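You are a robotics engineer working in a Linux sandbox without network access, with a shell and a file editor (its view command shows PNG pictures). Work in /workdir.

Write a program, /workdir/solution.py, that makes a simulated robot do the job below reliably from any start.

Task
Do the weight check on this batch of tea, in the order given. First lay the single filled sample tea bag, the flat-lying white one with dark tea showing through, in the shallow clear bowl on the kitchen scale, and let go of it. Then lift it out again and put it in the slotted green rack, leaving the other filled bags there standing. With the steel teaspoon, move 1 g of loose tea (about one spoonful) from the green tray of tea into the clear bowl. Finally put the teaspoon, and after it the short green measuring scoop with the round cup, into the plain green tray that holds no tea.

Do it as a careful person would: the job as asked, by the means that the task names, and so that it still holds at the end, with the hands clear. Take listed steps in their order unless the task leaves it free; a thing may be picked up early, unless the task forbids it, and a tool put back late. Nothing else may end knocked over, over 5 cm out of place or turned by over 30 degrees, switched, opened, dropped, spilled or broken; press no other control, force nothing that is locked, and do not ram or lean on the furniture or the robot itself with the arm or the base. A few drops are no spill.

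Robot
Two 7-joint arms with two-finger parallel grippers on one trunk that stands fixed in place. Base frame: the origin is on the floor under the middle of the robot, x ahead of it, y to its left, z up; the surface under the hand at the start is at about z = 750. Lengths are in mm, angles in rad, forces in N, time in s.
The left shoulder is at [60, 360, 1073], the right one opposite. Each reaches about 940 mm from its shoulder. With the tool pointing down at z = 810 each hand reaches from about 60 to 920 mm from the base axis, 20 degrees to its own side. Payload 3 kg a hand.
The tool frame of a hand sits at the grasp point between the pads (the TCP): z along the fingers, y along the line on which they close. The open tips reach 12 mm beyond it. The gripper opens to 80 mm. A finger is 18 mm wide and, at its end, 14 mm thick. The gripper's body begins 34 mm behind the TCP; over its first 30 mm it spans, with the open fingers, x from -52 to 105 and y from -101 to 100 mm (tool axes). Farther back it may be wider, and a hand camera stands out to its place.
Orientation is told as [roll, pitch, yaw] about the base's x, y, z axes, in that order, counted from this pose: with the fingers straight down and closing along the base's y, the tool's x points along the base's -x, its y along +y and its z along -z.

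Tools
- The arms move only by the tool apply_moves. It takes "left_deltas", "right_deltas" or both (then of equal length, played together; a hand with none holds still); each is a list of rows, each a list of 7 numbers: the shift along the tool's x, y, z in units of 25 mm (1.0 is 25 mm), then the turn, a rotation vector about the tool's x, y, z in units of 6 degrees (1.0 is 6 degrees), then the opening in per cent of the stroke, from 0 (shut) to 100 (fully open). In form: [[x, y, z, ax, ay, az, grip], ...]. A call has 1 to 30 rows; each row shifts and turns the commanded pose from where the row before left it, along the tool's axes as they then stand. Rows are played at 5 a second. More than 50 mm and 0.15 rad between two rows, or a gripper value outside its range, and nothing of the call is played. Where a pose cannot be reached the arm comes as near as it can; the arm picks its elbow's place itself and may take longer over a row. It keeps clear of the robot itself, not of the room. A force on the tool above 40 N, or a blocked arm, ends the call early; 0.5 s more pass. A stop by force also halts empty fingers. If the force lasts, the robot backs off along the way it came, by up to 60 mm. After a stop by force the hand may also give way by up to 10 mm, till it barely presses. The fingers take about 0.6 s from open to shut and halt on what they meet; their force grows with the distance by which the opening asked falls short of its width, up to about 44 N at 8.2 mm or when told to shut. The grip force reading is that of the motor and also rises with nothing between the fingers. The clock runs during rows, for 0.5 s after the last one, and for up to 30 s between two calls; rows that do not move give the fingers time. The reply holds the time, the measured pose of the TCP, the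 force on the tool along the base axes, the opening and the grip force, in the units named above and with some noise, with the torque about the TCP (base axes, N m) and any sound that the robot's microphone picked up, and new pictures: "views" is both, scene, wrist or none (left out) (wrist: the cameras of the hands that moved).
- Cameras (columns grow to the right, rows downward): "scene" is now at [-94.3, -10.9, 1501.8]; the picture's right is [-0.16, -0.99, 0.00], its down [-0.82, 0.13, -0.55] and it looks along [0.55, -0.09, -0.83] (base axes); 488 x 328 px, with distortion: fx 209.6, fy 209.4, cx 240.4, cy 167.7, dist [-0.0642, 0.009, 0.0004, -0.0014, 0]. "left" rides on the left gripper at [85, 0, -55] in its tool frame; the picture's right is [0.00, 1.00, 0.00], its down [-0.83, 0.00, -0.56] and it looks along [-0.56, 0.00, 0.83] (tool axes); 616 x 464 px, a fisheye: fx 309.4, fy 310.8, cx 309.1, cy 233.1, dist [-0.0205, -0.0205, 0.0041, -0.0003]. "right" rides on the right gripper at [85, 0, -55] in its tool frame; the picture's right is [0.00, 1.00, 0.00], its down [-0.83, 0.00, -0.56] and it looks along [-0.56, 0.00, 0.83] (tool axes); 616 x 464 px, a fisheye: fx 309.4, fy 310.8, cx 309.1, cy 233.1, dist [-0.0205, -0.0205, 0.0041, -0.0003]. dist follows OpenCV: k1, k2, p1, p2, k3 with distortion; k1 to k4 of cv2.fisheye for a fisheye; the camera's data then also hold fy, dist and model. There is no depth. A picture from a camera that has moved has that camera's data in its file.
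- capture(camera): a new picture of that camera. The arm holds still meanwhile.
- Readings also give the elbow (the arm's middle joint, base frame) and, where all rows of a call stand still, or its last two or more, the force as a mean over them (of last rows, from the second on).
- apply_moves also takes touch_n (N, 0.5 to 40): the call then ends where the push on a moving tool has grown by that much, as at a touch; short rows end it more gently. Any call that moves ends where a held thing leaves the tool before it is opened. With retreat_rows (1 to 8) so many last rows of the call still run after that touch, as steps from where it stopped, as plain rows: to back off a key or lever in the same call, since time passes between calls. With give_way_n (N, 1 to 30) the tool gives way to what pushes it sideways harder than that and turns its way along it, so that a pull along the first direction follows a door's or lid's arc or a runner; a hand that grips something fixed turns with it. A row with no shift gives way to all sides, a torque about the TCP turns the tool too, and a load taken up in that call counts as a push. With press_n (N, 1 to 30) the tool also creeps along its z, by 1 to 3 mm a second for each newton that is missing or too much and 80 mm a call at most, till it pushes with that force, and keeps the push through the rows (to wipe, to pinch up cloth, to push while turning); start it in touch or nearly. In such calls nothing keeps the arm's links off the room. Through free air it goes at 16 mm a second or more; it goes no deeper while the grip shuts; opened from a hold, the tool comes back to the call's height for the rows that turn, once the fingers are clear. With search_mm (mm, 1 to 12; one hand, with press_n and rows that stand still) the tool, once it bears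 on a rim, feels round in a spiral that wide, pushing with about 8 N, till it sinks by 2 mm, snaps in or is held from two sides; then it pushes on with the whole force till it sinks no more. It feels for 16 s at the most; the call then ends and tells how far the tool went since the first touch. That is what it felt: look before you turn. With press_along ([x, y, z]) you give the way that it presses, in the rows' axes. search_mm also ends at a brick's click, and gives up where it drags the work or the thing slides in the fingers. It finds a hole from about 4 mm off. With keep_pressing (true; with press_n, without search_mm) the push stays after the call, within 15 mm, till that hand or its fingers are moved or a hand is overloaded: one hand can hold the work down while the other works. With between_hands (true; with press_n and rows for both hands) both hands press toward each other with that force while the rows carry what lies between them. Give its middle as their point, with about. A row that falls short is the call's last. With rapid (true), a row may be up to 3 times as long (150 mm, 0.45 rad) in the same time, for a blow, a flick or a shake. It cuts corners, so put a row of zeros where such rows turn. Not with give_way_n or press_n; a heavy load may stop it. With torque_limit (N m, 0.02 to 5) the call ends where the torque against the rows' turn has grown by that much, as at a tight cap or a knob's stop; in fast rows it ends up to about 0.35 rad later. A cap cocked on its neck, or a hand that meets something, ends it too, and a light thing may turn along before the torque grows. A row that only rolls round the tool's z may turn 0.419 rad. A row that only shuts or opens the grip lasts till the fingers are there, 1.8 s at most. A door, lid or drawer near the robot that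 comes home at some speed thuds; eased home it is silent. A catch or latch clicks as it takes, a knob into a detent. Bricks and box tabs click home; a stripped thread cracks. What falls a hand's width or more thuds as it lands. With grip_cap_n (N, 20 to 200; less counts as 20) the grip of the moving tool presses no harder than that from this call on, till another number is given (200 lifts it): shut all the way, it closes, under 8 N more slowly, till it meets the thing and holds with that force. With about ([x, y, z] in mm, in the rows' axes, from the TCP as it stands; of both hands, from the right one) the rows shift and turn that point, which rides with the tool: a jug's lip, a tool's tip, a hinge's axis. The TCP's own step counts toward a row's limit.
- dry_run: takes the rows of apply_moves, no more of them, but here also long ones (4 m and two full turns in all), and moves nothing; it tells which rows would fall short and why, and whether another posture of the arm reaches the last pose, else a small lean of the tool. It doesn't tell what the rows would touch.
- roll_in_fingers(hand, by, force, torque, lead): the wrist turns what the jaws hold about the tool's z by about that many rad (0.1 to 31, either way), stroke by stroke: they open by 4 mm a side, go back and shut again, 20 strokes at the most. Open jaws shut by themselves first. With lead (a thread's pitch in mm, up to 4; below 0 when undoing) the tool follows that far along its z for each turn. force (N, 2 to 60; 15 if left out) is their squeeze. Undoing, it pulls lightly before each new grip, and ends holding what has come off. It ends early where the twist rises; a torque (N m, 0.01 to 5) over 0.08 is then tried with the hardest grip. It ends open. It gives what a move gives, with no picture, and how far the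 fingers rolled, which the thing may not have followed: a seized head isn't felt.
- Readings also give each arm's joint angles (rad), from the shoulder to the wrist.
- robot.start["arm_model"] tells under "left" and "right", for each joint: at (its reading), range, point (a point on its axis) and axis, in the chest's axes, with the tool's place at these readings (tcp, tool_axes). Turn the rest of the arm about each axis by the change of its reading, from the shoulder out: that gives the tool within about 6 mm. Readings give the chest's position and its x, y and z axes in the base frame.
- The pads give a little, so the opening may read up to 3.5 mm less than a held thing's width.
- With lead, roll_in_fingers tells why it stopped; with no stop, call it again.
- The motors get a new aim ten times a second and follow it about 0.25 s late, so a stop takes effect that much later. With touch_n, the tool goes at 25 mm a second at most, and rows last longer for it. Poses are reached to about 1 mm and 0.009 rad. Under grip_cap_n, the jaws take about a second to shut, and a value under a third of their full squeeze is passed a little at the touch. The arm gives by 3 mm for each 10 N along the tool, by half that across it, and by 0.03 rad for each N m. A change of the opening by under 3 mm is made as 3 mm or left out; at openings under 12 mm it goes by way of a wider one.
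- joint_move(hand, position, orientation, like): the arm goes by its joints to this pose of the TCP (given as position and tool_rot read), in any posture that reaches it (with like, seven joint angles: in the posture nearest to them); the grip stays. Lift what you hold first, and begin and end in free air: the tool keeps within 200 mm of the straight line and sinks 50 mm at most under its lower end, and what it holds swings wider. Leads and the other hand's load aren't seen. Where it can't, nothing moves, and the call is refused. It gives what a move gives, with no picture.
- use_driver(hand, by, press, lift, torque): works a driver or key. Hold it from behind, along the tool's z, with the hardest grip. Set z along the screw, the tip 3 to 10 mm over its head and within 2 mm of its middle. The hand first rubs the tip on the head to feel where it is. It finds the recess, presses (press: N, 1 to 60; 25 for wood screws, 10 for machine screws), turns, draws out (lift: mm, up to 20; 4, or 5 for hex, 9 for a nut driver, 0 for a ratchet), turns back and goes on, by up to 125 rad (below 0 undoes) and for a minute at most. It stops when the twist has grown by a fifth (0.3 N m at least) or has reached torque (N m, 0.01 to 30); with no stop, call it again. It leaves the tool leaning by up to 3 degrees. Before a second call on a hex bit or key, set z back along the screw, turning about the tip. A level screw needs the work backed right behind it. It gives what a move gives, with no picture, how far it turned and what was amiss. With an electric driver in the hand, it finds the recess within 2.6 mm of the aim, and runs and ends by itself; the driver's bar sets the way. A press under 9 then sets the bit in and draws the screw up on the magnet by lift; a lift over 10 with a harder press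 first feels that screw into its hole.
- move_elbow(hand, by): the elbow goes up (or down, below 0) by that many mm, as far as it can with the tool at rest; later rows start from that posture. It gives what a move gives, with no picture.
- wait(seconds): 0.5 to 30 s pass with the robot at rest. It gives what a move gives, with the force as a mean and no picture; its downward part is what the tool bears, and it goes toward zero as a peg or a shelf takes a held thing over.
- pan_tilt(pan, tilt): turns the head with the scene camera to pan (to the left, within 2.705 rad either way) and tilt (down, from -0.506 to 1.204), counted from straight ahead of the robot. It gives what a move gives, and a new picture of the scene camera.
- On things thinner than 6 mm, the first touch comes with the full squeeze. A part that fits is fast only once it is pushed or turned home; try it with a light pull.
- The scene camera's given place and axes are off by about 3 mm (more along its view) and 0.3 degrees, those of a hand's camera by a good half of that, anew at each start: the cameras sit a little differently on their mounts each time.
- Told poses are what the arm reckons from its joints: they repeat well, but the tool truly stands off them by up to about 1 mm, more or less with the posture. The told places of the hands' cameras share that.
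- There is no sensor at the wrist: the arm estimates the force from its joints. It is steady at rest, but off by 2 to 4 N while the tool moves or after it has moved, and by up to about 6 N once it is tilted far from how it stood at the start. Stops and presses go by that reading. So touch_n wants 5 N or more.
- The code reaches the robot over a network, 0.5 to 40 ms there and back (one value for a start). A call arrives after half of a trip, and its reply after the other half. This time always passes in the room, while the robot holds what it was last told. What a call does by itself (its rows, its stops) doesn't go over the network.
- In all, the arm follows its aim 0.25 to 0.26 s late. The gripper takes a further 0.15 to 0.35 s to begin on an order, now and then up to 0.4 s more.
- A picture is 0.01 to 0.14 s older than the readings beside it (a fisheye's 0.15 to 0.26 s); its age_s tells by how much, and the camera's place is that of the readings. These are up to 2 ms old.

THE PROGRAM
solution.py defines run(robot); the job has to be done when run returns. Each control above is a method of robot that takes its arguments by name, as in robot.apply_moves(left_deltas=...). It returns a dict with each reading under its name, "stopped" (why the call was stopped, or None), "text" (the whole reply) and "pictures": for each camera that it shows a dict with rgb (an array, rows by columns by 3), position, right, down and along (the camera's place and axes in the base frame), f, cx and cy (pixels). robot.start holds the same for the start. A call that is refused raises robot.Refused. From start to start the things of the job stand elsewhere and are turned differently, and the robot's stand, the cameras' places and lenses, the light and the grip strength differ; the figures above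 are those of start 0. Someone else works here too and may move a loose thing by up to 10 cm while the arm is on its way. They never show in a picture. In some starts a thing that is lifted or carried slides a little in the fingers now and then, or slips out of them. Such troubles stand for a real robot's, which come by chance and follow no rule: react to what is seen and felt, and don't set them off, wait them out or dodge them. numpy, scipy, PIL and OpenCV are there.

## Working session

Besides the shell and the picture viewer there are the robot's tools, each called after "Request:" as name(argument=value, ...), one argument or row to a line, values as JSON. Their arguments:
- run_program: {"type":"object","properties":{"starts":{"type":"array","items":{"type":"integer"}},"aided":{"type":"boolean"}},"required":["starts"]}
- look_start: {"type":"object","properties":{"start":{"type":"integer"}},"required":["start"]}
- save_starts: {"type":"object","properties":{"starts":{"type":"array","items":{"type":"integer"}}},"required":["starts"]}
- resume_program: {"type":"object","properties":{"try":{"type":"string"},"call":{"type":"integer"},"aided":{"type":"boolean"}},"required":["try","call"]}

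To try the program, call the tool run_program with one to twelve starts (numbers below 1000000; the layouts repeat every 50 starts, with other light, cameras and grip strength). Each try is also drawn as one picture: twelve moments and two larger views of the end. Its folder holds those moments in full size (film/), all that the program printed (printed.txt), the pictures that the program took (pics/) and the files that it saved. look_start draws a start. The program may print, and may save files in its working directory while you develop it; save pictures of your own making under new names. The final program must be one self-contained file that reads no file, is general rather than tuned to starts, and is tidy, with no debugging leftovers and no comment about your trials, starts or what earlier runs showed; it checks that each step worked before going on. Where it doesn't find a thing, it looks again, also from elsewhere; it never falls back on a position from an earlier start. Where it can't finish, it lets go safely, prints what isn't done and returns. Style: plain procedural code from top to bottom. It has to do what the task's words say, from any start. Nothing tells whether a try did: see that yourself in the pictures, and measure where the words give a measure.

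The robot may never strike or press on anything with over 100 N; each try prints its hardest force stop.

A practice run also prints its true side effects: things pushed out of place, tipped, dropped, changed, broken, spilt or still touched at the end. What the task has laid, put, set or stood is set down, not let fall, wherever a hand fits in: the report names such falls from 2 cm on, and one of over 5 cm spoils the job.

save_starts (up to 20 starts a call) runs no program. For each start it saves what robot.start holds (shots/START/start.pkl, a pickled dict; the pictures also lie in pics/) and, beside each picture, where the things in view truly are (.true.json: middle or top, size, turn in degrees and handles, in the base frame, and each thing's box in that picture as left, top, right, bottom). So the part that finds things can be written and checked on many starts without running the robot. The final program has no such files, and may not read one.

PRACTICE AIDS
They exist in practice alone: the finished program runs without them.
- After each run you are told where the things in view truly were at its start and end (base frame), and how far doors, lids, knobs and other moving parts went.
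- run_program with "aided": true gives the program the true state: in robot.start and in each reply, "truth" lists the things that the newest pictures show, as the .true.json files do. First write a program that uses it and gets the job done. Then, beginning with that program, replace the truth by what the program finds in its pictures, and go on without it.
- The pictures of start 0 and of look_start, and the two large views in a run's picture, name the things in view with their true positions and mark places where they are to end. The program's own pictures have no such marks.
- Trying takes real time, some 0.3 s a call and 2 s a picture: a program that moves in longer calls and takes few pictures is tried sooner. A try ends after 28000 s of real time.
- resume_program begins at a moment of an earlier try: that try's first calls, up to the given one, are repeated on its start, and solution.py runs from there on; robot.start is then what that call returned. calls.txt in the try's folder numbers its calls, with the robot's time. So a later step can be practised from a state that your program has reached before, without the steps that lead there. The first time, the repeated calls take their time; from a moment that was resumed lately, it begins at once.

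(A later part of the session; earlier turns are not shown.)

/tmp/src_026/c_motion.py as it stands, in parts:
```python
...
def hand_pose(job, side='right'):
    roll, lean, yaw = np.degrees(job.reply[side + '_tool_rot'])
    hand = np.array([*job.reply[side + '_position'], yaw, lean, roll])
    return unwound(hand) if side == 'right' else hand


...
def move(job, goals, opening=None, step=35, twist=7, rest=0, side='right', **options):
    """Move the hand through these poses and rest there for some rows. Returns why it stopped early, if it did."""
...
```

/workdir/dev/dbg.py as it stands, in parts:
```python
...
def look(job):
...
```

```bash
cd /workdir && cat src/f_steps.py
```

```text
# ---------------------------------------------------------------- the tea bag

def put_in_bowl(job):
    """Lay the held bag in the bowl, turned so that there is room to take it again the way the rack needs it."""
    def can_be_taken(yaw):
        pose = np.array([*job.things['bowl'][:2], ground(job.things, job.things['bowl'][:3]), yaw])
        return any(fits(job.things, hand_for(pose, grip), grip.opening) for grip in BAG_GRIPS_FOR_RACK[:12])

    good = {yaw for yaw in range(0, 360, 15) if can_be_taken(yaw)}
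    yaws = [yaw for yaw in good if {(yaw - 15) % 360, (yaw + 15) % 360} <= good] or range(0, 360, 15)
    put_in(job, 'bowl', [(0, 0)], [job.grip.spin + yaw for yaw in yaws], (job.grip.lean,))


def lay_bag_in_bowl(job):
    for kind in ('bowl', 'bag'):
        locate(job, kind)
    if not lies_in(job, 'bag', 'bowl'):
        pick_up(job, 'bag', BAG_GRIPS)
        put_in_bowl(job)


def put_bag_in_rack(job):
    """The bag is laid crosswise on the strip of floor in front of the standing bags."""
    for kind in ('rack', 'bowl', 'bag'):
        locate(job, kind)
    if lies_in(job, 'bag', 'rack'):
        return
    pick_up(job, 'bag', BAG_GRIPS_FOR_RACK if choose_grip(job, 'bag', BAG_GRIPS_FOR_RACK) else BAG_GRIPS)
    if abs(wrap(job.grip.spin)) != 90:
        put_in_bowl(job)
        pick_up(job, 'bag', BAG_GRIPS_FOR_RACK)
    put_in(job, 'rack', [(0, -45), (0, -57), (0, -20)], (0,), (-10, -14, -18), (0, 5, 10))


# ---------------------------------------------------------------- the teaspoon

SPOON_TIP = np.array([70.0, 0.0, 7.5])


def park_spoon(job):
    """Lay the held spoon on the table in front of the trays, pointing at them: there is room for every grip."""
    tray, height = job.things['tea tray'], job.source[2] - job.origin[2] + TABLE + 1
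    lean, roll = job.source[4] + np.clip(job.droop, -10, 15), job.source[5]
    for along, yaw, beside in itertools.product((-163, -185), (0, 20, -20), (40, 80, 0, 120, 160)):
        tip = np.array([*placed(tray, [along, beside, 0]), tray[3] + yaw])
        pose = np.array([*placed(tip, -SPOON_TIP)[:2], TABLE, tip[3]])
        hand = unwound([0, 0, height, pose[3] + job.grip.spin, lean, roll])
        hand[:2] = (pose - pose_of_held(job, hand))[:2]
        if (ground(job.things, placed(pose, SPOON_OUTLINE), 15).max() == TABLE and fits(job.things, raised(hand, 4), 18)
                and fits(job.things, hand_for(pose, SPOON_GRIP), 50)):
            return set_down(job, hand)
    set_down(job, job.source)


def take_spoon(job, side):
    """Pick the spoon up by its handle, with the camera over its bowl and the hand rolled to this side.

    Where there is no room for that, it is first taken by its neck and laid elsewhere.
    """
    locate(job, 'spoon')
    if not choose_grip(job, 'spoon', SPOON_GRIPS[side]):
        pick_up(job, 'spoon', SPOON_NECK_GRIPS)
        park_spoon(job)
        locate(job, 'spoon')
        side = 0
    pick_up(job, 'spoon', SPOON_GRIPS[side])
    job.grip, job.tip = SPOON_GRIP, in_tool(SPOON_GRIP, SPOON_TIP)


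def spoon_hand(job, tip, yaw, tilt):
    """The hand's pose that has the spoon's tip at this place, the spoon pointing along yaw and tilted tip down."""
    angles = [yaw + 180, job.grip.lean + job.droop - tilt, 0]
    return unwound([*(tip - axes(*angles) @ job.tip), *angles])


def measure_spoon(job):
    """See over the bare table how far the empty spoon has slid, drooped and rolled in the fingers."""
    tray = job.things['tea tray']
    _, rim, weights = edge('red', SPOON_OUTLINE[np.r_[-13:0, 0:12]], 1, (0.4, 1, 1.8), (0.4, 1, 1.8))

    def slipped(slip, points):
        slide, droop, roll, swing, aside = slip
        pivot, rotation = np.array([-15, 0, 7]), turn(0, droop - 8) @ turn(swing, 0, roll) @ turn(0, 8)
        return in_tool(job.grip, (points + [slide, 0, 0] - pivot) @ rotation.T + pivot + [0, aside, 0])

    for beside in (0, 70, -50):
        carry(job, spoon_hand(job, placed(tray, [-190, beside, 85]), tray[3], 0))
        picture, hand = look(job), hand_pose(job)

        def misfit(slip):
            return weights @ sample(picture, picture['maps']['red'], carried(hand, slipped(slip, rim)))

        def settled(roll):
            rough = min(itertools.product(range(-24, 25, 2), range(-12, 41, 4), [roll], [-roll / 8], [0]), key=misfit)
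            simplex = rough + np.vstack([np.zeros(5), np.diag([1, 2, 5, 1, 1])])
            return minimize(misfit, rough, method='Nelder-Mead', options={'initial_simplex': simplex, 'xatol': 0.1})

        best = min(map(settled, (-16, 0, 16)), key=lambda result: result.fun)
        if best.fun < -0.7:
            job.tip, job.droop = slipped(best.x, SPOON_TIP), best.x[1]
            job.middle, job.load = slipped(best.x, np.zeros(3)), slipped(best.x, UNDERSIDE['spoon'])
            return best.x[:3] + [0, 0, 2.5]
    return None


def hold_spoon(job):
    """Have the spoon sit well in the fingers; lay it down and take it anew if it doesn't.

    Its flat handle is held by the edges and tips over if it is held askew; the fingers then close on its thin side.
    So a spoon that lies rolled to one side is taken with the hand rolled the same way.
    """
    side = 0
    for _ in range(5):
        if not job.held:
            take_spoon(job, side)
        slip = measure_spoon(job) if job.reply['right_opening'] > 3.8 else None
        if slip is not None and np.all(np.abs(slip) < [6.5, 10, 13.5]):
            return
        side = 0 if slip is None else int(np.clip(round(job.source[5] / 6 - slip[2] / 20), -1, 1))
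        park_spoon(job)
    raise Mishap('the spoon does not sit well in the fingers')


# ---------------------------------------------------------------- the loose tea

# The leaves fall in small clumps. One of them shades about 40 square mm of the bowl and weighs about 0.084 g.
GRAMS_PER_AREA = 0.084 / 40
WANTED_GRAMS = 1.0
# Pouring stops at the first of these amounts; a further spoonful is only fetched below the second.
ENOUGH_GRAMS = 0.87
LEAST_GRAMS = 0.8
# Heights of the spoon's tip over the table. They leave room for the spoon to droop.
CARRY_HEIGHT = 130
POUR_HEIGHT = 80
STEEPEST = 62


def shaded_area(picture, bowl):
    """Area of the bowl that the leaves cover, counted by the light they take away, so that blur doesn't matter."""
    steps = np.arange(-76, 76.1, 0.5)
    points = lattice(steps, steps, [0]).reshape(len(steps), len(steps), 3)
    radius = np.hypot(points[..., 0], points[..., 1])
    points[..., 2] = np.interp(radius, [45, 60, 70, 79], [37, 44, 55, 70])
    light = sample(picture, picture['rgb'].mean(axis=2).astype(np.float32), points + bowl[:3])
    blank = cv2.medianBlur(cv2.morphologyEx(light, cv2.MORPH_CLOSE, np.ones((61, 61))).astype(np.uint8), 21)
    _, blobs = cv2.connectedComponents(((light < 0.75 * blank) & (radius < 72)).astype(np.uint8))
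    leaves = np.isin(blobs, blobs[(light < 0.5 * blank) & (blobs > 0)])
    leaves = cv2.dilate(leaves.astype(np.uint8), np.ones((7, 7))) > 0
    bare = (~leaves & (radius < 72)).astype(np.float32)
    blank = cv2.GaussianBlur(light * bare, (0, 0), 10)[leaves] / (cv2.GaussianBlur(bare, (0, 0), 10)[leaves] + 1e-9)
    return np.sum(1 - (light[leaves] / blank) ** 2.2) / 4


def weigh_by_eye(job):
    """Grams of tea in the bowl. The spoon stays over the tea tray meanwhile."""
    tray, bowl = job.things['tea tray'], job.things['bowl']
    x, y, _ = (bowl[:3] - tray[:3]) @ turn(tray[3])
    carry(job, spoon_hand(job, placed(tray, [np.clip(x + 25, -80, 80), np.sign(y) * 50, CARRY_HEIGHT]), tray[3], -8), step=25)
    picture = look(job)
    for kind in ('bowl', 'tea tray'):
        check_in_passing(job, picture, kind)
    return GRAMS_PER_AREA * shaded_area(picture, sharpen(picture, 'bowl', bowl)[0])


def dig(job, lane, reach):
    """Push the spoon from the middle of the tray into the far heap, this far, and lift it out level."""
    tray = job.things['tea tray']

    def at(along, height, tilt):
        return spoon_hand(job, placed(tray, [along, lane, height]), tray[3], tilt)

    carry(job, at(33, 100, 0))
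    job.digs, job.laden = job.digs + 1, True
    move_freely(job, [at(33, 57, 20)])
    move_freely(job, [at(33, 21, 20)], step=12)
    move_freely(job, [at(reach, 20.5, 12), at(reach + 3, 52, 0), at(reach, 90, -8)], step=8, twist=3)
    move_freely(job, [at(reach - 40, CARRY_HEIGHT, -8)], step=22)
    check_hold(job)


def pour(job, place, spot_in_place, yaw, tilt):
    """Tilt the spoon this far with its tip over a spot of a container, and level it again."""
    def at(height, tip_tilt):
        return spoon_hand(job, placed(job.things[place], [*spot_in_place, height]), yaw, tip_tilt)

    carry(job, at(CARRY_HEIGHT, -8), step=25)
    move_freely(job, [at(POUR_HEIGHT + 10, 14), at(POUR_HEIGHT, tilt)], step=15, twist=5, rest=2)
    move_freely(job, [at(POUR_HEIGHT + 10, 14), at(CARRY_HEIGHT, -8)], step=20)
    check_hold(job)


def empty_spoon(job):
    """Tip what is left on the spoon back into the tea tray."""
    tray, job.laden = job.things['tea tray'], False
    for yaw, along in itertools.product(range(0, -181, -30), (-30, -55)):
        hand = spoon_hand(job, placed(tray, [along, 0, POUR_HEIGHT]), tray[3] + yaw, 68)
        if fits(job.things, hand, 6) and reachable(job, hand):
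            return pour(job, 'tea tray', (along, 0), tray[3] + yaw, 68)
    raise Mishap('the spoon cannot be tipped over the tea tray')


def trickle(job, grams):
    """Tilt the spoon over the bowl, a little more steeply each time, till there is enough or the spoon is empty.

    The handle tapers, so the opening tells when the spoon has slid too far in the fingers to go on.
    """
    tilt, snug = 12, job.reply['right_opening']
    for spot_in_bowl in itertools.cycle([(-5, -16), (-5, 14), (-20, 0)]):
        if grams >= ENOUGH_GRAMS or tilt >= STEEPEST or abs(job.reply['right_opening'] - snug) > 0.7:
            return grams
        tilt = min(STEEPEST, tilt + max(3, 6 * (WANTED_GRAMS - grams)) + 6 * (tilt < 30))
        pour(job, 'bowl', spot_in_bowl, job.things['tea tray'][3], tilt)
        grams = weigh_by_eye(job)


def dose_tea(job):
    for kind in ('plain tray', 'bowl', 'tea tray'):
        locate(job, kind)
    hold_spoon(job)
    grams = weigh_by_eye(job)
    while grams < LEAST_GRAMS:
        if job.digs == 15:
            raise Mishap('the spoon brings up too little tea')
        lane = (0, -30, 30)[job.digs % 3]
        dig(job, lane, min(98, (81 if grams < WANTED_GRAMS / 2 else 75) - (4 if lane else 0) + 8 * (job.digs // 3)))
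        grams = trickle(job, grams)
        empty_spoon(job)
        hold_spoon(job)
    print(f'tea in the bowl: about {grams:.2f} g')


# ---------------------------------------------------------------- tidying up

def stow_spoon(job):
    if not job.held:
        for kind in ('plain tray', 'spoon'):
            locate(job, kind)
        if lies_in(job, 'spoon', 'plain tray'):
            return
        hold_spoon(job)
    put_in(job, 'plain tray', [(x, -28) for x in range(30, -41, -10)], (180,), np.arange(-16, 21, 2) + job.droop)


def stow_scoop(job):
    for kind in ('plain tray', 'scoop'):
        locate(job, kind)
    pick_up(job, 'scoop', SCOOP_GRIPS)
    put_in(job, 'plain tray', [(-86, 0), (-76, 0), (-66, 0)], SCOOP_SPINS, job.grip.lean + np.array([0, -5, 5, -10, 10]))


# ---------------------------------------------------------------- the job

def take_stock(job):
    move_freely(job, [[400, 480, 1080, 0, 0, 0]], side='left')
    survey(job, CONTAINERS + LOOSE)
    calibrate_camera(job)


def recover(job):
    """After a mishap: note where a lost thing will have fallen, get the hand clear, and lay down what it still holds."""
    move(job, [], rest=2)
    if job.held and not holding(job):
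        job.things[job.held] = pose_of_held(job, hand_pose(job))
        job.held = None
        move(job, [], opening=job.grip.opening, rest=3)
    if hand_pose(job)[2] < TABLE + 120:
        move(job, [raised(hand_pose(job), 40)], step=15)
    unwind(job)
    if job.held == 'spoon':
        if job.laden:
            empty_spoon(job)
        park_spoon(job)
    elif job.held:
        set_down(job, job.source)


def persist(job, step):
    """Try a step till it has worked, starting afresh from what is seen after each mishap."""
    for attempt in range(12):
        try:
            if attempt:
                recover(job)
            step(job)
            return True
        except (Mishap, job.robot.Refused) as mishap:
            print(f'{step.__name__}: {mishap}')
    return False


def withdraw(job):
    recover(job)
    travel(job, [450, -300, 1030, 0, 0, 0], opening=80)


def run(robot):
    job = SimpleNamespace(robot=robot, reply=robot.start, opening={'left': 80, 'right': 80}, camera_shift=np.zeros(3),
                          things={}, held=None, digs=0, doubts=[])
    steps = [(take_stock, 'find the things'),
             (lay_bag_in_bowl, 'lay the sample bag in the bowl'),
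             (put_bag_in_rack, 'put the sample bag in the rack'),
             (dose_tea, 'spoon 1 g of tea into the bowl'),
             (stow_spoon, 'put the teaspoon in the plain tray'),
             (stow_scoop, 'put the scoop in the plain tray')]
    while steps and persist(job, steps[0][0]):
        steps.pop(0)
    persist(job, withdraw)
    print('not done: ' + '; '.join(text for _, text in steps) if steps else 'done')
```

```bash
cd /workdir && cat dev/dbg.py dev/t2.py tools/lg.py tools/build.sh; ls runs/027_start58 runs/027_start68 | head -30; for s in 58 68 69; do echo == $s; grep -v '^\s*$' runs/027_start$s/printed.txt | cut -c1-170 | tail -30; done
```

```text
# ---- debugging wrapper (dev only)
import pickle, sys, functools
np.set_printoptions(precision=1, suppress=True, linewidth=200)
DBG = SimpleNamespace(n=0, truth=None, job=None, log=open('log.txt', 'w', buffering=1), depth=0)
NAME={'tea tray':'tea tray','plain tray':'bright green tray','rack':'slotted rack','basket':'pink basket','bowl':'weighing bowl','bag':'sample tea bag','spoon':'teaspoon','scoop':'measuring scoop'}
def log(*a):
    t = DBG.job.reply['t'] if DBG.job else 0
    print('%6.1f' % t, ' ' * DBG.depth, *a, file=DBG.log)
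def truepose(k):
    for t in DBG.truth or []:
        if t['name']==NAME[k]:
            c=np.array([*t['centre'],t.get('yaw',0)],float)
            if k in('tea tray','plain tray','rack','basket','bowl'): c[3]+=90
            if k=='bag': c[3]-=90
            if k=='rack': c[0]-=163
            if k=='scoop': c[:3]=placed(c,[-11.7,0,0])
            return c, t.get('tilt')
def look(job):
    DBG.job = job
    if abs(job.reply['right_joint angles'][2]) > 0.45:
        job.reply = job.robot.move_elbow(hand='right', by=200)
    move(job, [], rest=1)
    r = job.robot.capture(camera='right'); picture = r['pictures']['right']
    DBG.n += 1; DBG.truth = r.get('truth')
    f = sys._getframe(1)
    picture = shifted_camera(picture, job.camera_shift)
    d = dict(picture); d['truth'] = DBG.truth; d['last'] = {k: v for k, v in job.reply.items() if k not in ('pictures', 'truth')}; d['side'] = 'right'
    d['things'] = dict(job.things); d['hand'] = hand_pose(job); d['shift'] = job.camera_shift
    pickle.dump(d, open(f'p{DBG.n:03d}_{f.f_code.co_name}.pkl', 'wb'))
    picture['maps'] = colour_maps(picture, job.reply['right_opening'])
    return picture
def fmt(v):
    if isinstance(v, SimpleNamespace): return 'job' if hasattr(v, 'robot') else 'grip(%s spin %s lean %s roll %s)' % (v.offset, v.spin, v.lean, v.roll)
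    if isinstance(v, dict): return 'pic'
    if callable(v): return v.__name__
    if isinstance(v, list) and v and isinstance(v[0], SimpleNamespace): return '..'
    if isinstance(v, str) and v.startswith('stopped'): return v[:70]
    if isinstance(v, (list, range)) and len(v) > 4 or isinstance(v, np.ndarray) and v.size > 6: return '..'
    if isinstance(v, float): return '%.2f' % v
    if isinstance(v, tuple): return '(' + ' '.join(fmt(x) for x in v) + ')'
    return str(v)
def traced(name, after=None):
    fn = globals()[name]
    @functools.wraps(fn)
    def w(job, *a, **k):
        DBG.job = job; DBG.depth += 1
        try: r = fn(job, *a, **k)
        except Exception as e:
            DBG.depth -= 1; log(name, *map(fmt, a), '!!', repr(e)[:200]); raise
        DBG.depth -= 1
        extra = after(job, r, *a) if after else ''
        if extra is not None: log(name, *map(fmt, a), '->', fmt(r), extra)
        return r
    globals()[name] = w
def _spot(job, r, pic, kind, middle, reach):
    if reach > 200: return None
    t = truepose(kind)
    if not t: return 'p%d' % DBG.n
    e = r[0] - t[0]; e[3] = wrap(e[3]); return 'p%d err %s tilt %s' % (DBG.n, e[[0, 1, 3]], t[1])
def _state(job, r, *a): return 'hand %s open %.1f f %.0f elbow %s' % (hand_pose(job), job.reply['right_opening'], job.reply['right_finger_force'], np.array(job.reply['right_elbow']).round())
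def _meas(job, r, *a):
    t = truepose('spoon'); h = hand_pose(job)
    if not t or r is None: return 'p%d' % DBG.n
    return 'p%d truetilt %s mytilt %.1f open %.1f' % (DBG.n, t[1], 20 + r[1] - h[4], job.reply['right_opening'])
def _move(job, r, goals, *a):
    return None if not r else 'hand %s F %s open %.1f' % (hand_pose(job), job.reply['right_force'], job.reply['right_opening'])
traced('spot', _spot); traced('move', _move); traced('check_in_passing', lambda j, r, *a: None)
traced('survey', lambda j, r, *a: str({k: v.round().tolist() for k, v in j.things.items()}))
traced('calibrate_camera', lambda j, r: 'shift %s bowl err %s' % (j.camera_shift, truepose('bowl') and (j.things['bowl'] - truepose('bowl')[0])[:2]))
for n in ('pick_up', 'set_down', 'recover', 'approach'): traced(n, _state)
traced('measure_spoon', _meas); traced('weigh_by_eye', lambda j, r: 'clumps %.1f p%d' % (r / GRAMS_PER_AREA / 40, DBG.n))
for n in ('choose_grip', 'choose_drop', 'dig', 'pour', 'park_spoon', 'persist'): traced(n)

# ---- fake mover (dev only): the belief is displaced once for each thing, just before the arm goes there
RNG = np.random.default_rng(); FAKED = set()
def displace(job, kind, spin):
    FAKED.add(kind)
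    for _ in range(200):
        a, r = RNG.uniform(0, 2 * np.pi), RNG.uniform(50, 100)
        p = job.things[kind] + [r * np.cos(a), r * np.sin(a), 0, RNG.uniform(-spin, spin)]
        if kind in LOOSE:
            pts = placed(p, trace(oblong(130, 70, 0), 8)[0])
            if ground(without(job.things, kind), pts, 10).max() > TABLE or p[0] < job.things['rack'][0] - 300: continue
        elif abs(np.sin(a)) > 0.3 or (np.cos(a) > 0 and kind == 'rack'): continue
        log('FAKE', kind, p - job.things[kind]); job.things[kind] = p; return
_approach = approach
def approach(job, kind, choices):
    if kind not in FAKED: displace(job, kind, 40)
    return _approach(job, kind, choices)
_put_in = put_in
def put_in(job, place, *a, **k):
    if place not in FAKED: displace(job, place, 6)
    return _put_in(job, place, *a, **k)
# compact log: lg.py dir [regex to keep]
import sys,re
keep=sys.argv[2] if len(sys.argv)>2 else 'dig|measure|!!|recover|set_down|pick_up|check_in|park_spoon|calib|force on the tool passed|blocked|spot pic spoon.* 130'
for d in sys.argv[1].split(','):
    print('==',d); cur=[];tilt=None
    for l in open(f'runs/{d}/log.txt'):
        m=re.search(r'pour bowl \(.*\) \S+ (\S+) ->',l)
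        if m: tilt=float(m[1]); continue
        m=re.search(r'clumps (\S+)',l)
        if m: cur.append(('%.0f:'%tilt if tilt else '')+m[1]); tilt=None; continue
        if re.search(keep,l):
            if cur: print('         ',' '.join(cur)); cur=[]
            l=re.sub(r' elbow \[.*','',l.rstrip()); l=re.sub(r'\s+',' ',l).replace('-> None ','').replace('[ ','[')
            if 'spot pic' in l: l=re.sub(r'pic (\w+( \w+)?) \[.*?\]',r'\1',l)
            print(l[:170])
    if cur: print('         ',' '.join(cur))
#!/bin/bash
# build.sh [dbg] [extra files]
cd /workdir; cat src/[a-f]_*.py > solution.py
if [ "$1" = dbg ]; then shift; cat dev/dbg.py "$@" >> solution.py; fi
python3 -m py_compile solution.py && wc -l solution.py
runs/027_start58:
calls.txt
film
film.png
log.txt
p001_survey.pkl
p002_survey.pkl
p003_survey.pkl
p004_survey.pkl
p005_survey.pkl
p006_calibrate_camera.pkl
p007_calibrate_camera.pkl
p008_locate.pkl
p009_locate.pkl
p010_approach.pkl
p011_locate.pkl
p012_approach.pkl
p013_put_in.pkl
p014_locate.pkl
p015_locate.pkl
p016_locate.pkl
p017_approach.pkl
p018_locate.pkl
p019_locate.pkl
p020_locate.pkl
p021_survey.pkl
p022_survey.pkl
p023_survey.pkl
p024_survey.pkl
p025_survey.pkl
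== 58
lay_bag_in_bowl: the bowl seems to have been moved
lay_bag_in_bowl: stopped in row 7 (right hand): the held thing left the tool; the commanded pose is now the measured one
lay_bag_in_bowl: the bag cannot be found
lay_bag_in_bowl: the bag cannot be found
lay_bag_in_bowl: the bag cannot be found
lay_bag_in_bowl: the bag cannot be found
lay_bag_in_bowl: the bag cannot be found
lay_bag_in_bowl: the bag cannot be found
lay_bag_in_bowl: the bag cannot be found
lay_bag_in_bowl: the bag cannot be found
lay_bag_in_bowl: the bag cannot be found
lay_bag_in_bowl: the bag cannot be found
not done: lay the sample bag in the bowl; put the sample bag in the rack; spoon 1 g of tea into the bowl; put the teaspoon in the plain tray; put the scoop in the plain t
== 68
lay_bag_in_bowl: the bowl seems to have been moved
put_bag_in_rack: the rack seems to have been moved
dose_tea: stopped in row 6 (right hand): the held thing left the tool; the commanded pose is now the measured one
dose_tea: stopped in row 2 (right hand): the held thing left the tool; the commanded pose is now the measured one
dose_tea: the spoon cannot be found
dose_tea: the spoon cannot be found
dose_tea: the spoon cannot be found
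dose_tea: the spoon cannot be found
dose_tea: the spoon cannot be found
dose_tea: the spoon cannot be found
dose_tea: the spoon cannot be found
dose_tea: the spoon cannot be found
dose_tea: the spoon cannot be found
dose_tea: the spoon cannot be found
not done: spoon 1 g of tea into the bowl; put the teaspoon in the plain tray; put the scoop in the plain tray
== 69
lay_bag_in_bowl: the bowl seems to have been moved
put_bag_in_rack: the rack seems to have been moved
dose_tea: stopped in row 5 (right hand): the held thing left the tool; the commanded pose is now the measured one
tea in the bowl: about 0.84 g
stow_spoon: stopped in row 9 (right hand): the held thing left the tool; the commanded pose is now the measured one
stow_spoon: the spoon cannot be found
stow_spoon: the spoon cannot be found
stow_spoon: the spoon cannot be found
done
```

```bash
cd /workdir && python3 tools/lg.py 027_start58 'FAKE|!!|recover|set_down|pick_up|move .*stopped|choose_drop' | head -24; python3 tools/lg.py 027_start68 'FAKE|dig|measure|!!|recover|set_down|pick_up|move .*stopped|park' | head -44
```

```text
== 027_start58
 64.0 FAKE bag [-40.2 -32.5 0. 24.7]
 86.4 pick_up bag .. hand [509.5 59.4 827. 28.5 -9.6 -0.1] open 2.0 f 21
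 86.4 FAKE bowl [-56. 4.4 0. 5.9]
 86.4 choose_drop bowl [(0, 0)] .. (-10) (0) -> [598.2 -290.8 806. -24.1 -10. 0. ]
 92.9 check_in_passing pic bowl !! Mishap('the bowl seems to have been moved')
 102.0 set_down [509.5 60.6 767.9 28.6 -9.7 0. ] hand [509. 59.9 812.4 28.5 -9.5 -0.1] open 31.9 f 0
 102.0 recover hand [509. 59.9 812.4 28.5 -9.5 -0.1] open 31.9 f 0
 127.5 pick_up bag .. hand [511.2 59.8 826.7 41.6 -10.1 0.2] open 2.0 f 22
 127.5 choose_drop bowl [(0, 0)] .. (-10) (0) -> [662.6 -287.9 806. -30. -10. 0. ]
 133.7 move [array([504.3, -288.2, 873.2, -30. , -9.9, 0. ]), array([662.6, -287.9, 876. , -30. , -10. , 0. ]), array([662.6, -287.9, 876. , -30. , -10. , 0. ])] -> stopp
 136.2 recover hand [662.7 -287.7 875.3 -29.9 -10.1 0. ] open 42.4 f 0
 181.7 survey ['bag'] !! Mishap('the bag cannot be found')
 193.7 recover hand [480.8 -449. 960. -0.1 14.8 0.3] open 80.0 f 0
 272.4 survey ['bag'] !! Mishap('the bag cannot be found')
 284.2 recover hand [480.3 -449.8 959.1 -0.1 14.9 -0.4] open 80.0 f 0
 364.5 survey ['bag'] !! Mishap('the bag cannot be found')
 376.2 recover hand [479.8 -451.2 960.3 0.4 14.9 -0.3] open 80.0 f 0
 421.3 survey ['bag'] !! Mishap('the bag cannot be found')
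 433.0 recover hand [480.1 -449.6 959.5 0.1 14.8 -0.2] open 80.0 f 0
 510.2 survey ['bag'] !! Mishap('the bag cannot be found')
 522.3 recover hand [479.6 -449.5 960.6 -0.1 15. -0.1] open 80.0 f 0
 568.9 survey ['bag'] !! Mishap('the bag cannot be found')
 580.9 recover hand [480.2 -449.4 959.9 -0.1 15. 0. ] open 80.0 f 0
== 027_start68
 64.9 FAKE bag [-75.7 -36.9 0. 15.8]
 93.7 pick_up bag .. hand [459. 17.7 826.1 28.6 -9.8 -0.1] open 1.9 f 21
 93.7 FAKE bowl [59.9 -16.7 0. -0.9]
 104.1 check_in_passing pic bowl !! Mishap('the bowl seems to have been moved')
 115.1 set_down [459.6 17.5 767.6 28.5 -9.9 -0.1] hand [459.4 17.6 811.7 28.8 -10. -0.5] open 31.8 f 0
 115.1 recover hand [459.4 17.6 811.7 28.8 -10. -0.5] open 31.8 f 0
 140.9 pick_up bag .. hand [457.3 16.1 826.2 30.5 -10.1 -0.2] open 1.9 f 21
 152.9 set_down [606.9 -343.9 806. -15. -10. 0. ] hand [606.9 -343.5 850.8 -15.3 -10. -0.1] open 32.0 f 0
 183.1 pick_up bag .. hand [613.3 -364.3 861.9 74.3 -0.2 0.1] open 1.9 f 21
 194.8 set_down [636.7 -370.1 806. -75. 0. 0. ] hand [636.1 -370.2 850.7 -74.9 0. -0.1] open 32.0 f 0
 212.9 pick_up bag .. hand [625. -377.5 862.1 59.4 0.2 0.3] open 1.8 f 21
 212.9 FAKE rack [-56.5 7.9 0. 1.6]
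 222.0 check_in_passing pic rack !! Mishap('the rack seems to have been moved')
 233.7 set_down [625.5 -377.9 804.3 59.4 0.2 0.2] hand [625.9 -377.7 849.2 59.9 0. 0.4] open 31.7 f 0
 233.7 recover hand [625.9 -377.7 849.2 59.9 0. 0.4] open 31.7 f 0
 265.3 pick_up bag .. hand [627.8 -374.8 861.9 -123.9 -10.1 0.3] open 1.9 f 20
 283.0 set_down [540.9 168.3 797.5 0.3 -14. 0. ] hand [541. 167.8 842.9 0.6 -13.7 0. ] open 31.8 f 0
 299.9 FAKE spoon [-52.8 -73.2 0. 19.6]
 320.3 move [array([440.8, -289. , 760. , 75.9, 0. , 0. ])] -> stopped in row 7 (right hand): the force on the tool changed by as muc hand [441.7 -288.7 762.6 75.9 0.1 0.
 325.0 pick_up spoon .. hand [440.8 -288.9 824.1 75.9 0.1 0.4] open 4.5 f 41
 333.5 set_down [476.6 -146.3 764.4 181.5 0.1 0.4] hand [476.2 -147.1 809.6 181.4 0.2 0.4] open 18.4 f 0
 333.5 park_spoon -> None
 351.8 move [array([450.4, -148.1, 762. , 180.5, 20. , 0. ])] -> stopped in row 7 (right hand): the force on the tool changed by as muc hand [449.8 -148. 764.7 180.4 20. 
 356.5 pick_up spoon .. hand [450.4 -148.4 826. 180.4 19.9 -0.2] open 5.8 f 42
 358.3 measure_spoon -> [0.9 0.8 -1.7] p46 truetilt 0 mytilt 0.8 open 5.8
          0.0
 371.2 dig 0 81 -> None
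          24:0.0 36:1.1 41:2.2 46:7.3 49:7.3 52:7.4 55:7.3 58:8.7 61:8.7 62:8.7
 514.6 measure_spoon -> [1.6 6.7 6.2] p58 truetilt 8 mytilt 5.9 open 5.4
 524.3 dig -30 71 -> None
          21:9.4 30:9.4 33:9.5 36:9.2 39:10.0 42:10.4
 609.1 measure_spoon -> [-1. 13.3 -7. ] p65 truetilt 5 mytilt 6.2 open 5.4
 613.2 move [array([449.5, -144.2, 766.7, 181.5, 33.2, -0.2])] -> stopped in row 6 (right hand): the force on the tool changed by as muc hand [449.6 -143.8 768.3 181.4 33
 616.1 set_down [449.5 -144.2 766.7 181.5 33.2 -0.2] hand [449.1 -144.2 813. 181.4 33.2 -0.1] open 17.6 f 0
 616.1 park_spoon -> None
 636.1 move [array([450.3, -144.6, 762. , 181.5, 20. , 0. ])] -> stopped in row 7 (right hand): the force on the tool passed its limit hand [450.2 -144.8 765. 181.6 20. 0
 641.0 move [array([450.1, -144.8, 825.9, 181.6, 20. , 0. ])] -> stopped in row 6 (right hand): the held thing left the tool; the comma hand [449.7 -144.4 826.1 181.6 20.
 641.0 pick_up spoon .. !! Mishap('stopped in row 6 (right hand): the held thing left the tool; the commanded pose is now the measured one')
 644.5 recover hand [450.1 -144.5 865.2 181.5 20. 0. ] open 25.9 f 0
 672.9 move [array([437.5, -148.6, 762. , 182.5, 20. , 0. ])] -> stopped in row 6 (right hand): the force on the tool changed by as muc hand [438. -148.1 764.9 183. 19.8 
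 677.6 pick_up spoon .. hand [437.2 -149.1 826. 183. 19.8 0.2] open 5.4 f 41
 678.6 move [array([428.9, -187.3, 843.5, 181.4, 20. , 0. ])] -> stopped in row 2 (right hand): the held thing left the tool; the comma hand [429.4 -186.9 843.9 181.1 20.
 678.6 measure_spoon !! Mishap('stopped in row 2 (right hand): the held thing left the tool; the commanded pose is now the measured one')
```

View /workdir/runs/027_start58/film.png

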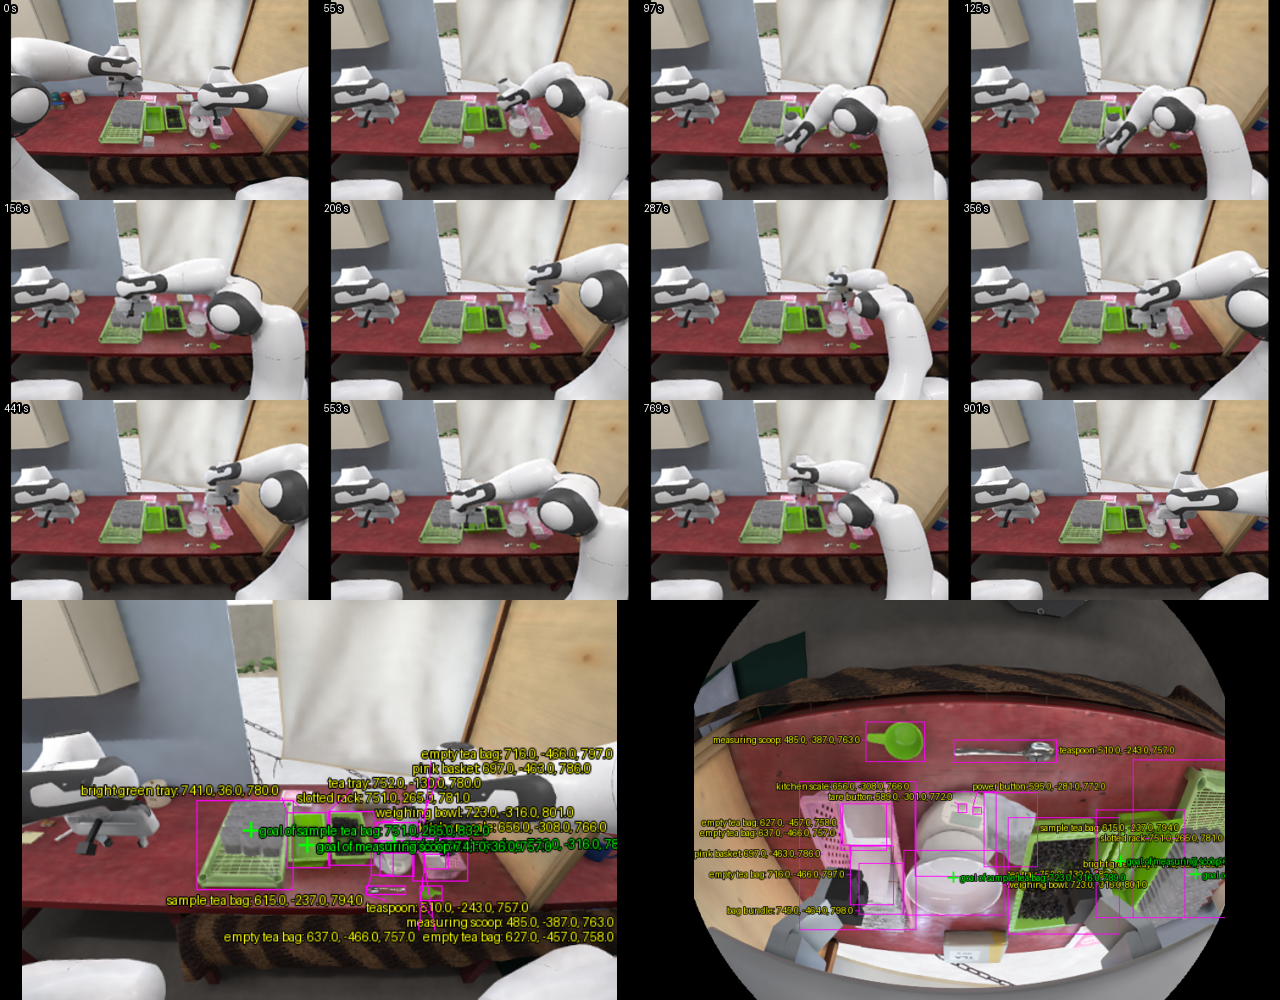

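```bash
cd /workdir && grep -n "" runs/027_start58/calls.txt | sed -n '60,100p' | cut -c1-220; cat tools/pk.py; grep -E "^ *(12[0-9]|13[0-9])\." runs/027_start58/log.txt | cut -c1-420
```

```text
60:60 106.7 s apply_moves
61:61 107.4 s apply_moves
62:62 107.5 s capture
63:63 110.4 s apply_moves
64:64 111.2 s apply_moves
65:65 111.2 s capture
66:66 112.3 s dry_run
67:67 116.2 s apply_moves
68:68 117.0 s apply_moves
69:69 117.0 s capture
70:70 118.2 s apply_moves
71:71 119.9 s apply_moves
72:72 121.3 s apply_moves
73:73 124.5 s apply_moves
74:74 125.6 s apply_moves
75:75 127.5 s apply_moves
76:76 127.6 s dry_run
77:77 128.9 s apply_moves
78:78 131.8 s apply_moves
79:79 133.7 s apply_moves
80:80 134.7 s apply_moves
81:81 136.2 s apply_moves
82:82 137.9 s apply_moves
83:83 138.7 s apply_moves
84:84 138.7 s capture
85:85 139.7 s apply_moves
86:86 140.4 s apply_moves
87:87 140.4 s capture
88:88 141.4 s apply_moves
89:89 142.2 s apply_moves
90:90 142.2 s capture
91:91 144.7 s apply_moves
92:92 145.5 s apply_moves
93:93 145.5 s capture
94:94 146.9 s apply_moves
95:95 147.6 s apply_moves
96:96 147.6 s capture
97:97 151.0 s apply_moves
98:98 152.4 s apply_moves
99:99 152.5 s capture
100:100 153.9 s apply_moves
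import sys,pickle,cv2,numpy as np
# pk.py out cols scale pkl...
out,cols,scale=sys.argv[1],int(sys.argv[2]),float(sys.argv[3]); fs=sys.argv[4:]
ims=[pickle.load(open(f,'rb'))['rgb'][:,:,::-1].copy() for f in fs]
h=max(i.shape[0] for i in ims);w=max(i.shape[1] for i in ims)
rows=(len(ims)+cols-1)//cols
M=np.zeros((rows*h,cols*w,3),np.uint8)
for k,i in enumerate(ims):
    cv2.putText(i,fs[k][-30:],(4,16),0,0.55,(0,255,255),1)
    M[k//cols*h:k//cols*h+i.shape[0],k%cols*w:k%cols*w+i.shape[1]]=i
if scale!=1: M=cv2.resize(M,None,fx=scale,fy=scale,interpolation=cv2.INTER_AREA if scale<1 else cv2.INTER_CUBIC)
cv2.imwrite(out,M)
 127.5   pick_up bag .. -> None hand [511.2  59.8 826.7  41.6 -10.1   0.2] open 2.0 f 22 elbow [ 248. -227. 1304.]
 127.5   choose_drop bowl [(0, 0)] .. (-10) (0) -> [ 662.6 -287.9  806.   -30.   -10.     0. ] 
 133.7   move [array([ 504.3, -288.2,  873.2,  -30. ,   -9.9,    0. ]), array([ 662.6, -287.9,  876. ,  -30. ,  -10. ,    0. ]), array([ 662.6, -287.9,  876. ,  -30. ,  -10. ,    0. ])] -> stopped in row 7 (right hand): the held thing left the tool; the comma hand [ 662.8 -287.7  875.1  -29.9  -10.     0. ] F [-0.5, 0.2, 1.2] open 0.0
 136.2   recover -> None hand [ 662.7 -287.7  875.3  -29.9  -10.1    0. ] open 42.4 f 0 elbow [ 254. -305. 1330.]
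 138.7   spot pic bowl [ 678.1 -314.8  750.     0. ] 130 -> ([ 723.4 -317.4  750.     0. ] 0.22) p18 err [ 0.4 -1.4  7. ] tilt 0
```

```bash
cd /workdir && python3 tools/pk.py view/a.png 3 0.7 runs/027_start58/p013*.pkl runs/027_start58/p016*.pkl runs/027_start58/p017*.pkl runs/027_start58/p018*.pkl runs/027_start58/p019*.pkl runs/027_start58/p020*.pkl
```

```text
(no output)
```

View /workdir/view/a.png

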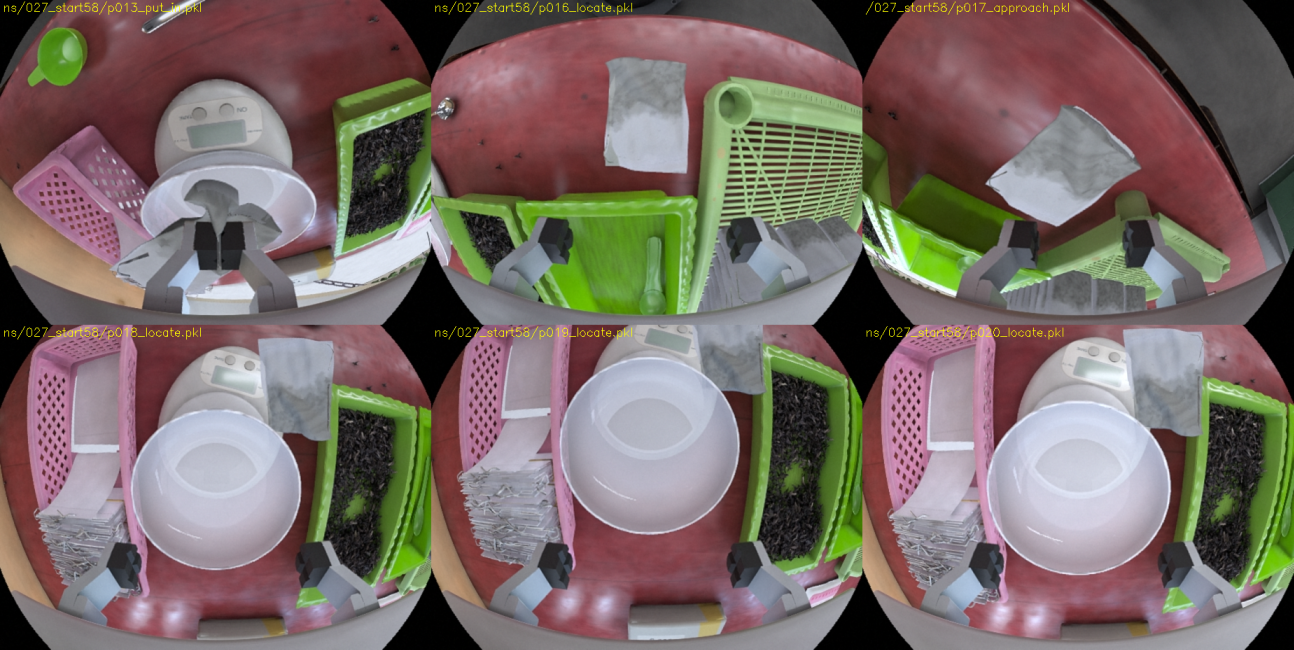

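```bash
cd /workdir && for d in runs/0{19,20,21,22,23,24,25,26,27}_*; do [ -f $d/log.txt ] && awk -v d=$d '/pick_up .*->/{p=$1; k=$3} /move .*held thing left/{h=$0; sub(/.*hand \[/,"[",h); sub(/ F.*/,"",h); print d, $1, "lastpick", k, p, h}' $d/log.txt; done; python3 tools/lg.py 027_start69 'FAKE|measure|!!|recover|set_down|pick_up|park|spot pic spoon' | tail -32
```

```text
runs/019_start12 377.4 lastpick spoon 336.0 [ 540.8 -492.4  818.3  -23.8  -20.3   14.8]
runs/019_start12 406.6 lastpick scoop 404.6 [ 587.9 -355.6  874.5   37.7  -17.3   -7.5]
runs/023_start12 176.0 lastpick bag 128.1 [ 584.1 -124.   811.8  104.1    0.2  -10.1]
runs/023_start12 265.5 lastpick spoon 234.8 [ 568.1 -127.9  821.3  152.1   20.3   -5.7]
runs/023_start12 350.2 lastpick spoon 321.7 [ 559.7 -124.4  802.4  153.3   20.     0. ]
runs/023_start12 381.8 lastpick spoon 321.7 [ 558.1 -123.1  806.8  156.1   19.9   -0.4]
runs/023_start13 172.9 lastpick bag 126.3 [ 519.  -144.5  825.9   97.5   19.9    0. ]
runs/024_start55 198.4 lastpick spoon 168.6 [ 558.8 -161.   824.5  224.9   19.9    0.2]
runs/026_start58 158.1 lastpick bag 89.6 [ 671.  -309.4  847.8  205.   -14.7   -0.1]
runs/026_start68 214.0 lastpick spoon 211.8 [ 455.3 -275.4  819.6  109.4    0.1    0. ]
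runs/026_start68 1051.1 lastpick spoon 743.8 [ 688.9  -29.9 1029.8    0.3    8.1    0.1]
runs/027_start58 133.7 lastpick bag 127.5 [ 662.8 -287.7  875.1  -29.9  -10.     0. ]
runs/027_start68 641.0 lastpick spoon 356.5 [ 449.7 -144.4  826.1  181.6   20.     0. ]
runs/027_start68 678.6 lastpick spoon 677.6 [ 429.4 -186.9  843.9  181.1   20.4   -0.3]
runs/027_start69 289.4 lastpick bag 228.3 [ 528.1 -163.5  814.4  184.    20.3   -0.1]
runs/027_start69 513.1 lastpick spoon 506.4 [784.1 -63.9 883.3 181.4  12.5   0. ]
 327.3 measure_spoon -> [-0.4 1.5 17.6] p46 truetilt 18 mytilt 1.5 open 5.2
 333.6 set_down [554.2 -148.1 766.8 181.3 21.5 0.1] hand [553.4 -148.9 812.1 181.3 21.3 0. ] open 18.2 f 0
 333.6 park_spoon -> None
 340.0 spot spoon 130 -> ([569.2 -147.7 750. 3.1] 0.18) p47 err [1.2 -0.7 -0.9] tilt 18
 347.2 spot spoon 120 -> ([568.6 -147.9 750. 3.3] 0.09) p48 err [0.6 -0.9 -0.7] tilt 18
 356.3 pick_up spoon .. hand [553.6 -148.8 828.2 183.1 19.7 -6. ] open 5.2 f 42
 358.0 measure_spoon -> [0.9 3.8 10.6] p49 truetilt 8 mytilt 3.6 open 5.2
          0.0 24:0.0 36:1.1 41:1.1 47:1.1 52:4.5 56:9.6 59:9.8 62:10.0
 476.6 measure_spoon -> [-4.7 22. -7.2] p59 truetilt 15 mytilt 18.3 open 5.2
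 483.3 set_down [557. -145.3 769.1 181.3 34.7 -6. ] hand [556.2 -145.4 814.6 181.4 34.9 -5.9] open 18.2 f 0
 483.3 park_spoon -> None
 489.9 spot spoon 130 -> ([568.9 -144. 750. 4.1] 0.22) p60 err [0.9 -1. -0.9] tilt 5
 497.0 spot spoon 120 -> ([567.7 -143.4 750. 4.4] 0.11) p61 err [-0.3 -0.4 -0.6] tilt 5
 506.4 pick_up spoon .. hand [553.1 -145.3 828.8 184.4 19.9 -6. ] open 5.6 f 42
 508.1 measure_spoon -> [1.2 2.9 -1.3] p62 truetilt 1 mytilt 2.9 open 5.6
 508.1 FAKE plain tray [93.7 -24.3 0. -1.8]
 515.5 recover hand [784. -64.3 883.1 181.4 12.5 0. ] open 25.9 f 0
 527.3 spot spoon 130 -> ([799.1 76.9 797. 5.3] -0.33) p65 err [115.1 146.9 -27.7] tilt 38
 559.8 survey ['spoon'] !! Mishap('the spoon cannot be found')
 564.8 recover hand [480.3 -449.8 960.6 0.2 15.1 0.1] open 80.1 f 0
 573.4 spot spoon 130 -> ([897.3 68.4 792. 156.5] -0.37) p78 err [213.3 138.4 123.5] tilt 38
 607.5 survey ['spoon'] !! Mishap('the spoon cannot be found')
 612.6 recover hand [480.4 -449.2 959.8 -0.1 15.2 0. ] open 80.1 f 0
 620.1 spot spoon 130 -> ([918.3 -119.1 792. 8.6] -0.37) p91 err [234.3 -49.1 -24.4] tilt 38
 657.7 survey ['spoon'] !! Mishap('the spoon cannot be found')
 663.1 recover hand [479.9 -449.1 959.8 -0.2 15. -0.1] open 80.1 f 0
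 670.3 spot spoon 130 -> ([918.2 -119.1 792. 8.6] -0.37) p104 err [234.2 -49.1 -24.4] tilt 38
 693.0 spot spoon 130 -> ([700.6 -60.7 753. 33.6] 0.05) p110 err [16.6 9.3 0.6] tilt 38
 701.6 FAKE scoop [33.6 92.2 0. -31.1]
 723.9 pick_up scoop .. hand [528.7 -336.5 836.7 90.9 0.1 0.2] open 48.6 f 17
 736.8 set_down [706.6 -17.9 782.2 39.1 5. 0. ] hand [706.2 -18.1 826.2 39.1 5. 0.2] open 58.4 f 0
 741.4 recover hand [738.6 -19.9 874.9 -0.1 9.5 0. ] open 79.4 f 0
```

```bash
cd /workdir; python3 tools/lg.py 027_start68 'spot pic spoon' | tail -14 | head -5; ls runs/027_start68/p0{7,8}*.pkl | head -12 | xargs -n1 basename | tr '\n' ' '; python3 tools/pk.py view/a.png 2 1 runs/027_start68/p071*.pkl runs/027_start68/p075*.pkl runs/027_start69/p065*.pkl runs/027_start69/p110*.pkl
```

```text
 624.5 spot spoon 130 -> ([464.7 -144.3 750. 1.2] 0.23) p66 err [0.7 -1.3 0.2] tilt 0
 631.4 spot spoon 120 -> ([465.9 -144.1 750. 1.9] 0.14) p67 err [1.9 -1.1 0.9] tilt 0
 661.0 spot spoon 130 -> ([452.7 -148.2 750. 2.5] 0.18) p71 err [1.7 -1.2 -0.5] tilt 18
 668.2 spot spoon 120 -> ([452.3 -147.8 750. 2.5] 0.20) p72 err [1.3 -0.8 -0.5] tilt 18
 698.7 spot spoon 130 -> ([411.9 -168.5 750. 19.8] -0.07) p76 err [-0.1 -2.5 -3.2] tilt 176
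p070_locate.pkl p071_locate.pkl p072_approach.pkl p073_locate.pkl p074_locate.pkl p075_locate.pkl p076_locate.pkl p077_survey.pkl p078_survey.pkl p079_survey.pkl p080_survey.pkl p081_survey.pkl 
```

View /workdir/view/a.png

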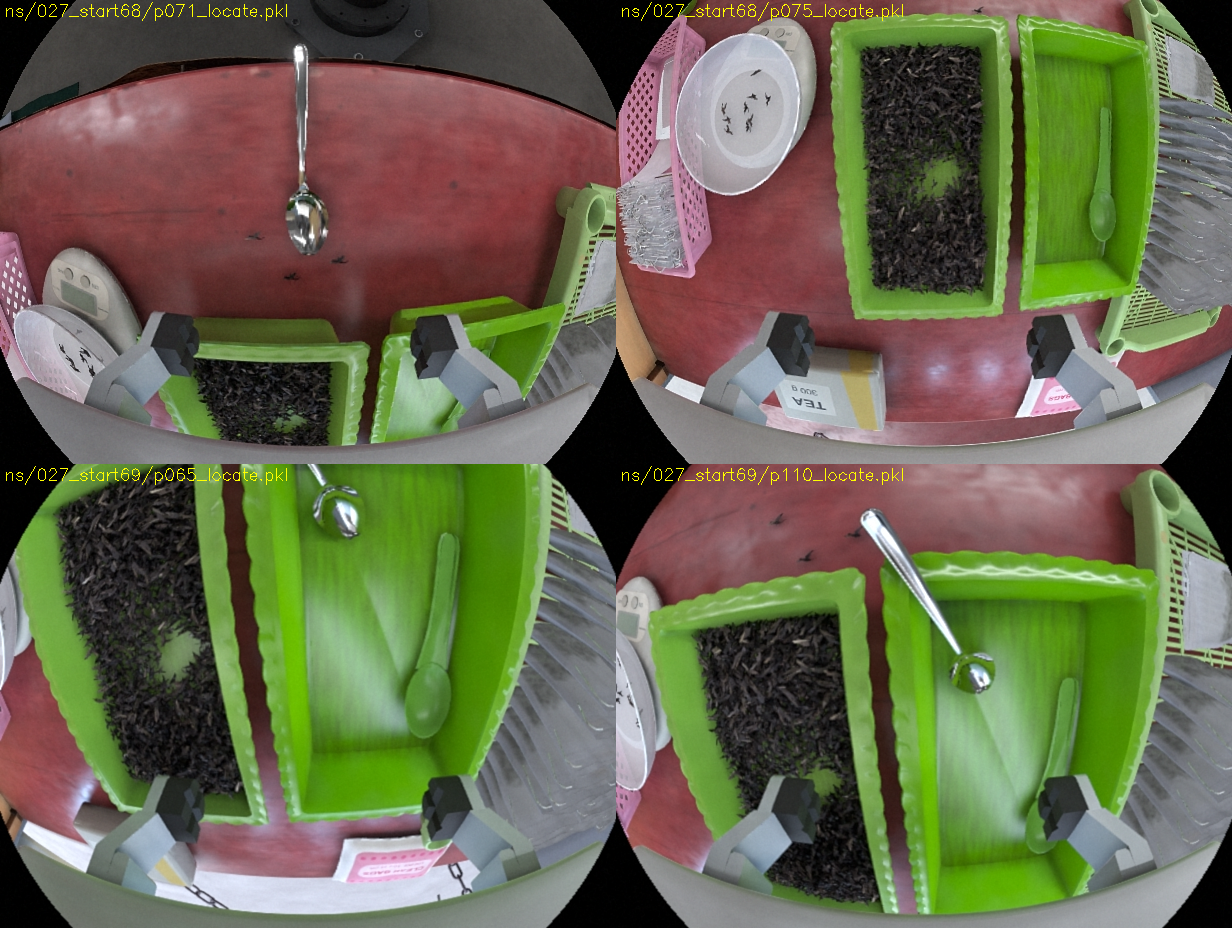

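```bash
cd /workdir && cat > dev/t3.py <<'EOF'

def run(robot):
    job = SimpleNamespace(robot=robot, reply=robot.start, opening={'left': 80, 'right': 0}, camera_shift=np.zeros(3),
                          things={}, held=None, digs=0, doubts=[])
    print(hand_pose(job), job.reply['right_opening'])
    look(job)
    for x in (504, 545, 580, 620, 662):
        print(move(job, [[x, -288, 874, -30, -10, 0]]), job.reply['right_opening'])
        look(job)
EOF
tools/build.sh dbg dev/t3.py
```

```text
1092 solution.py
```

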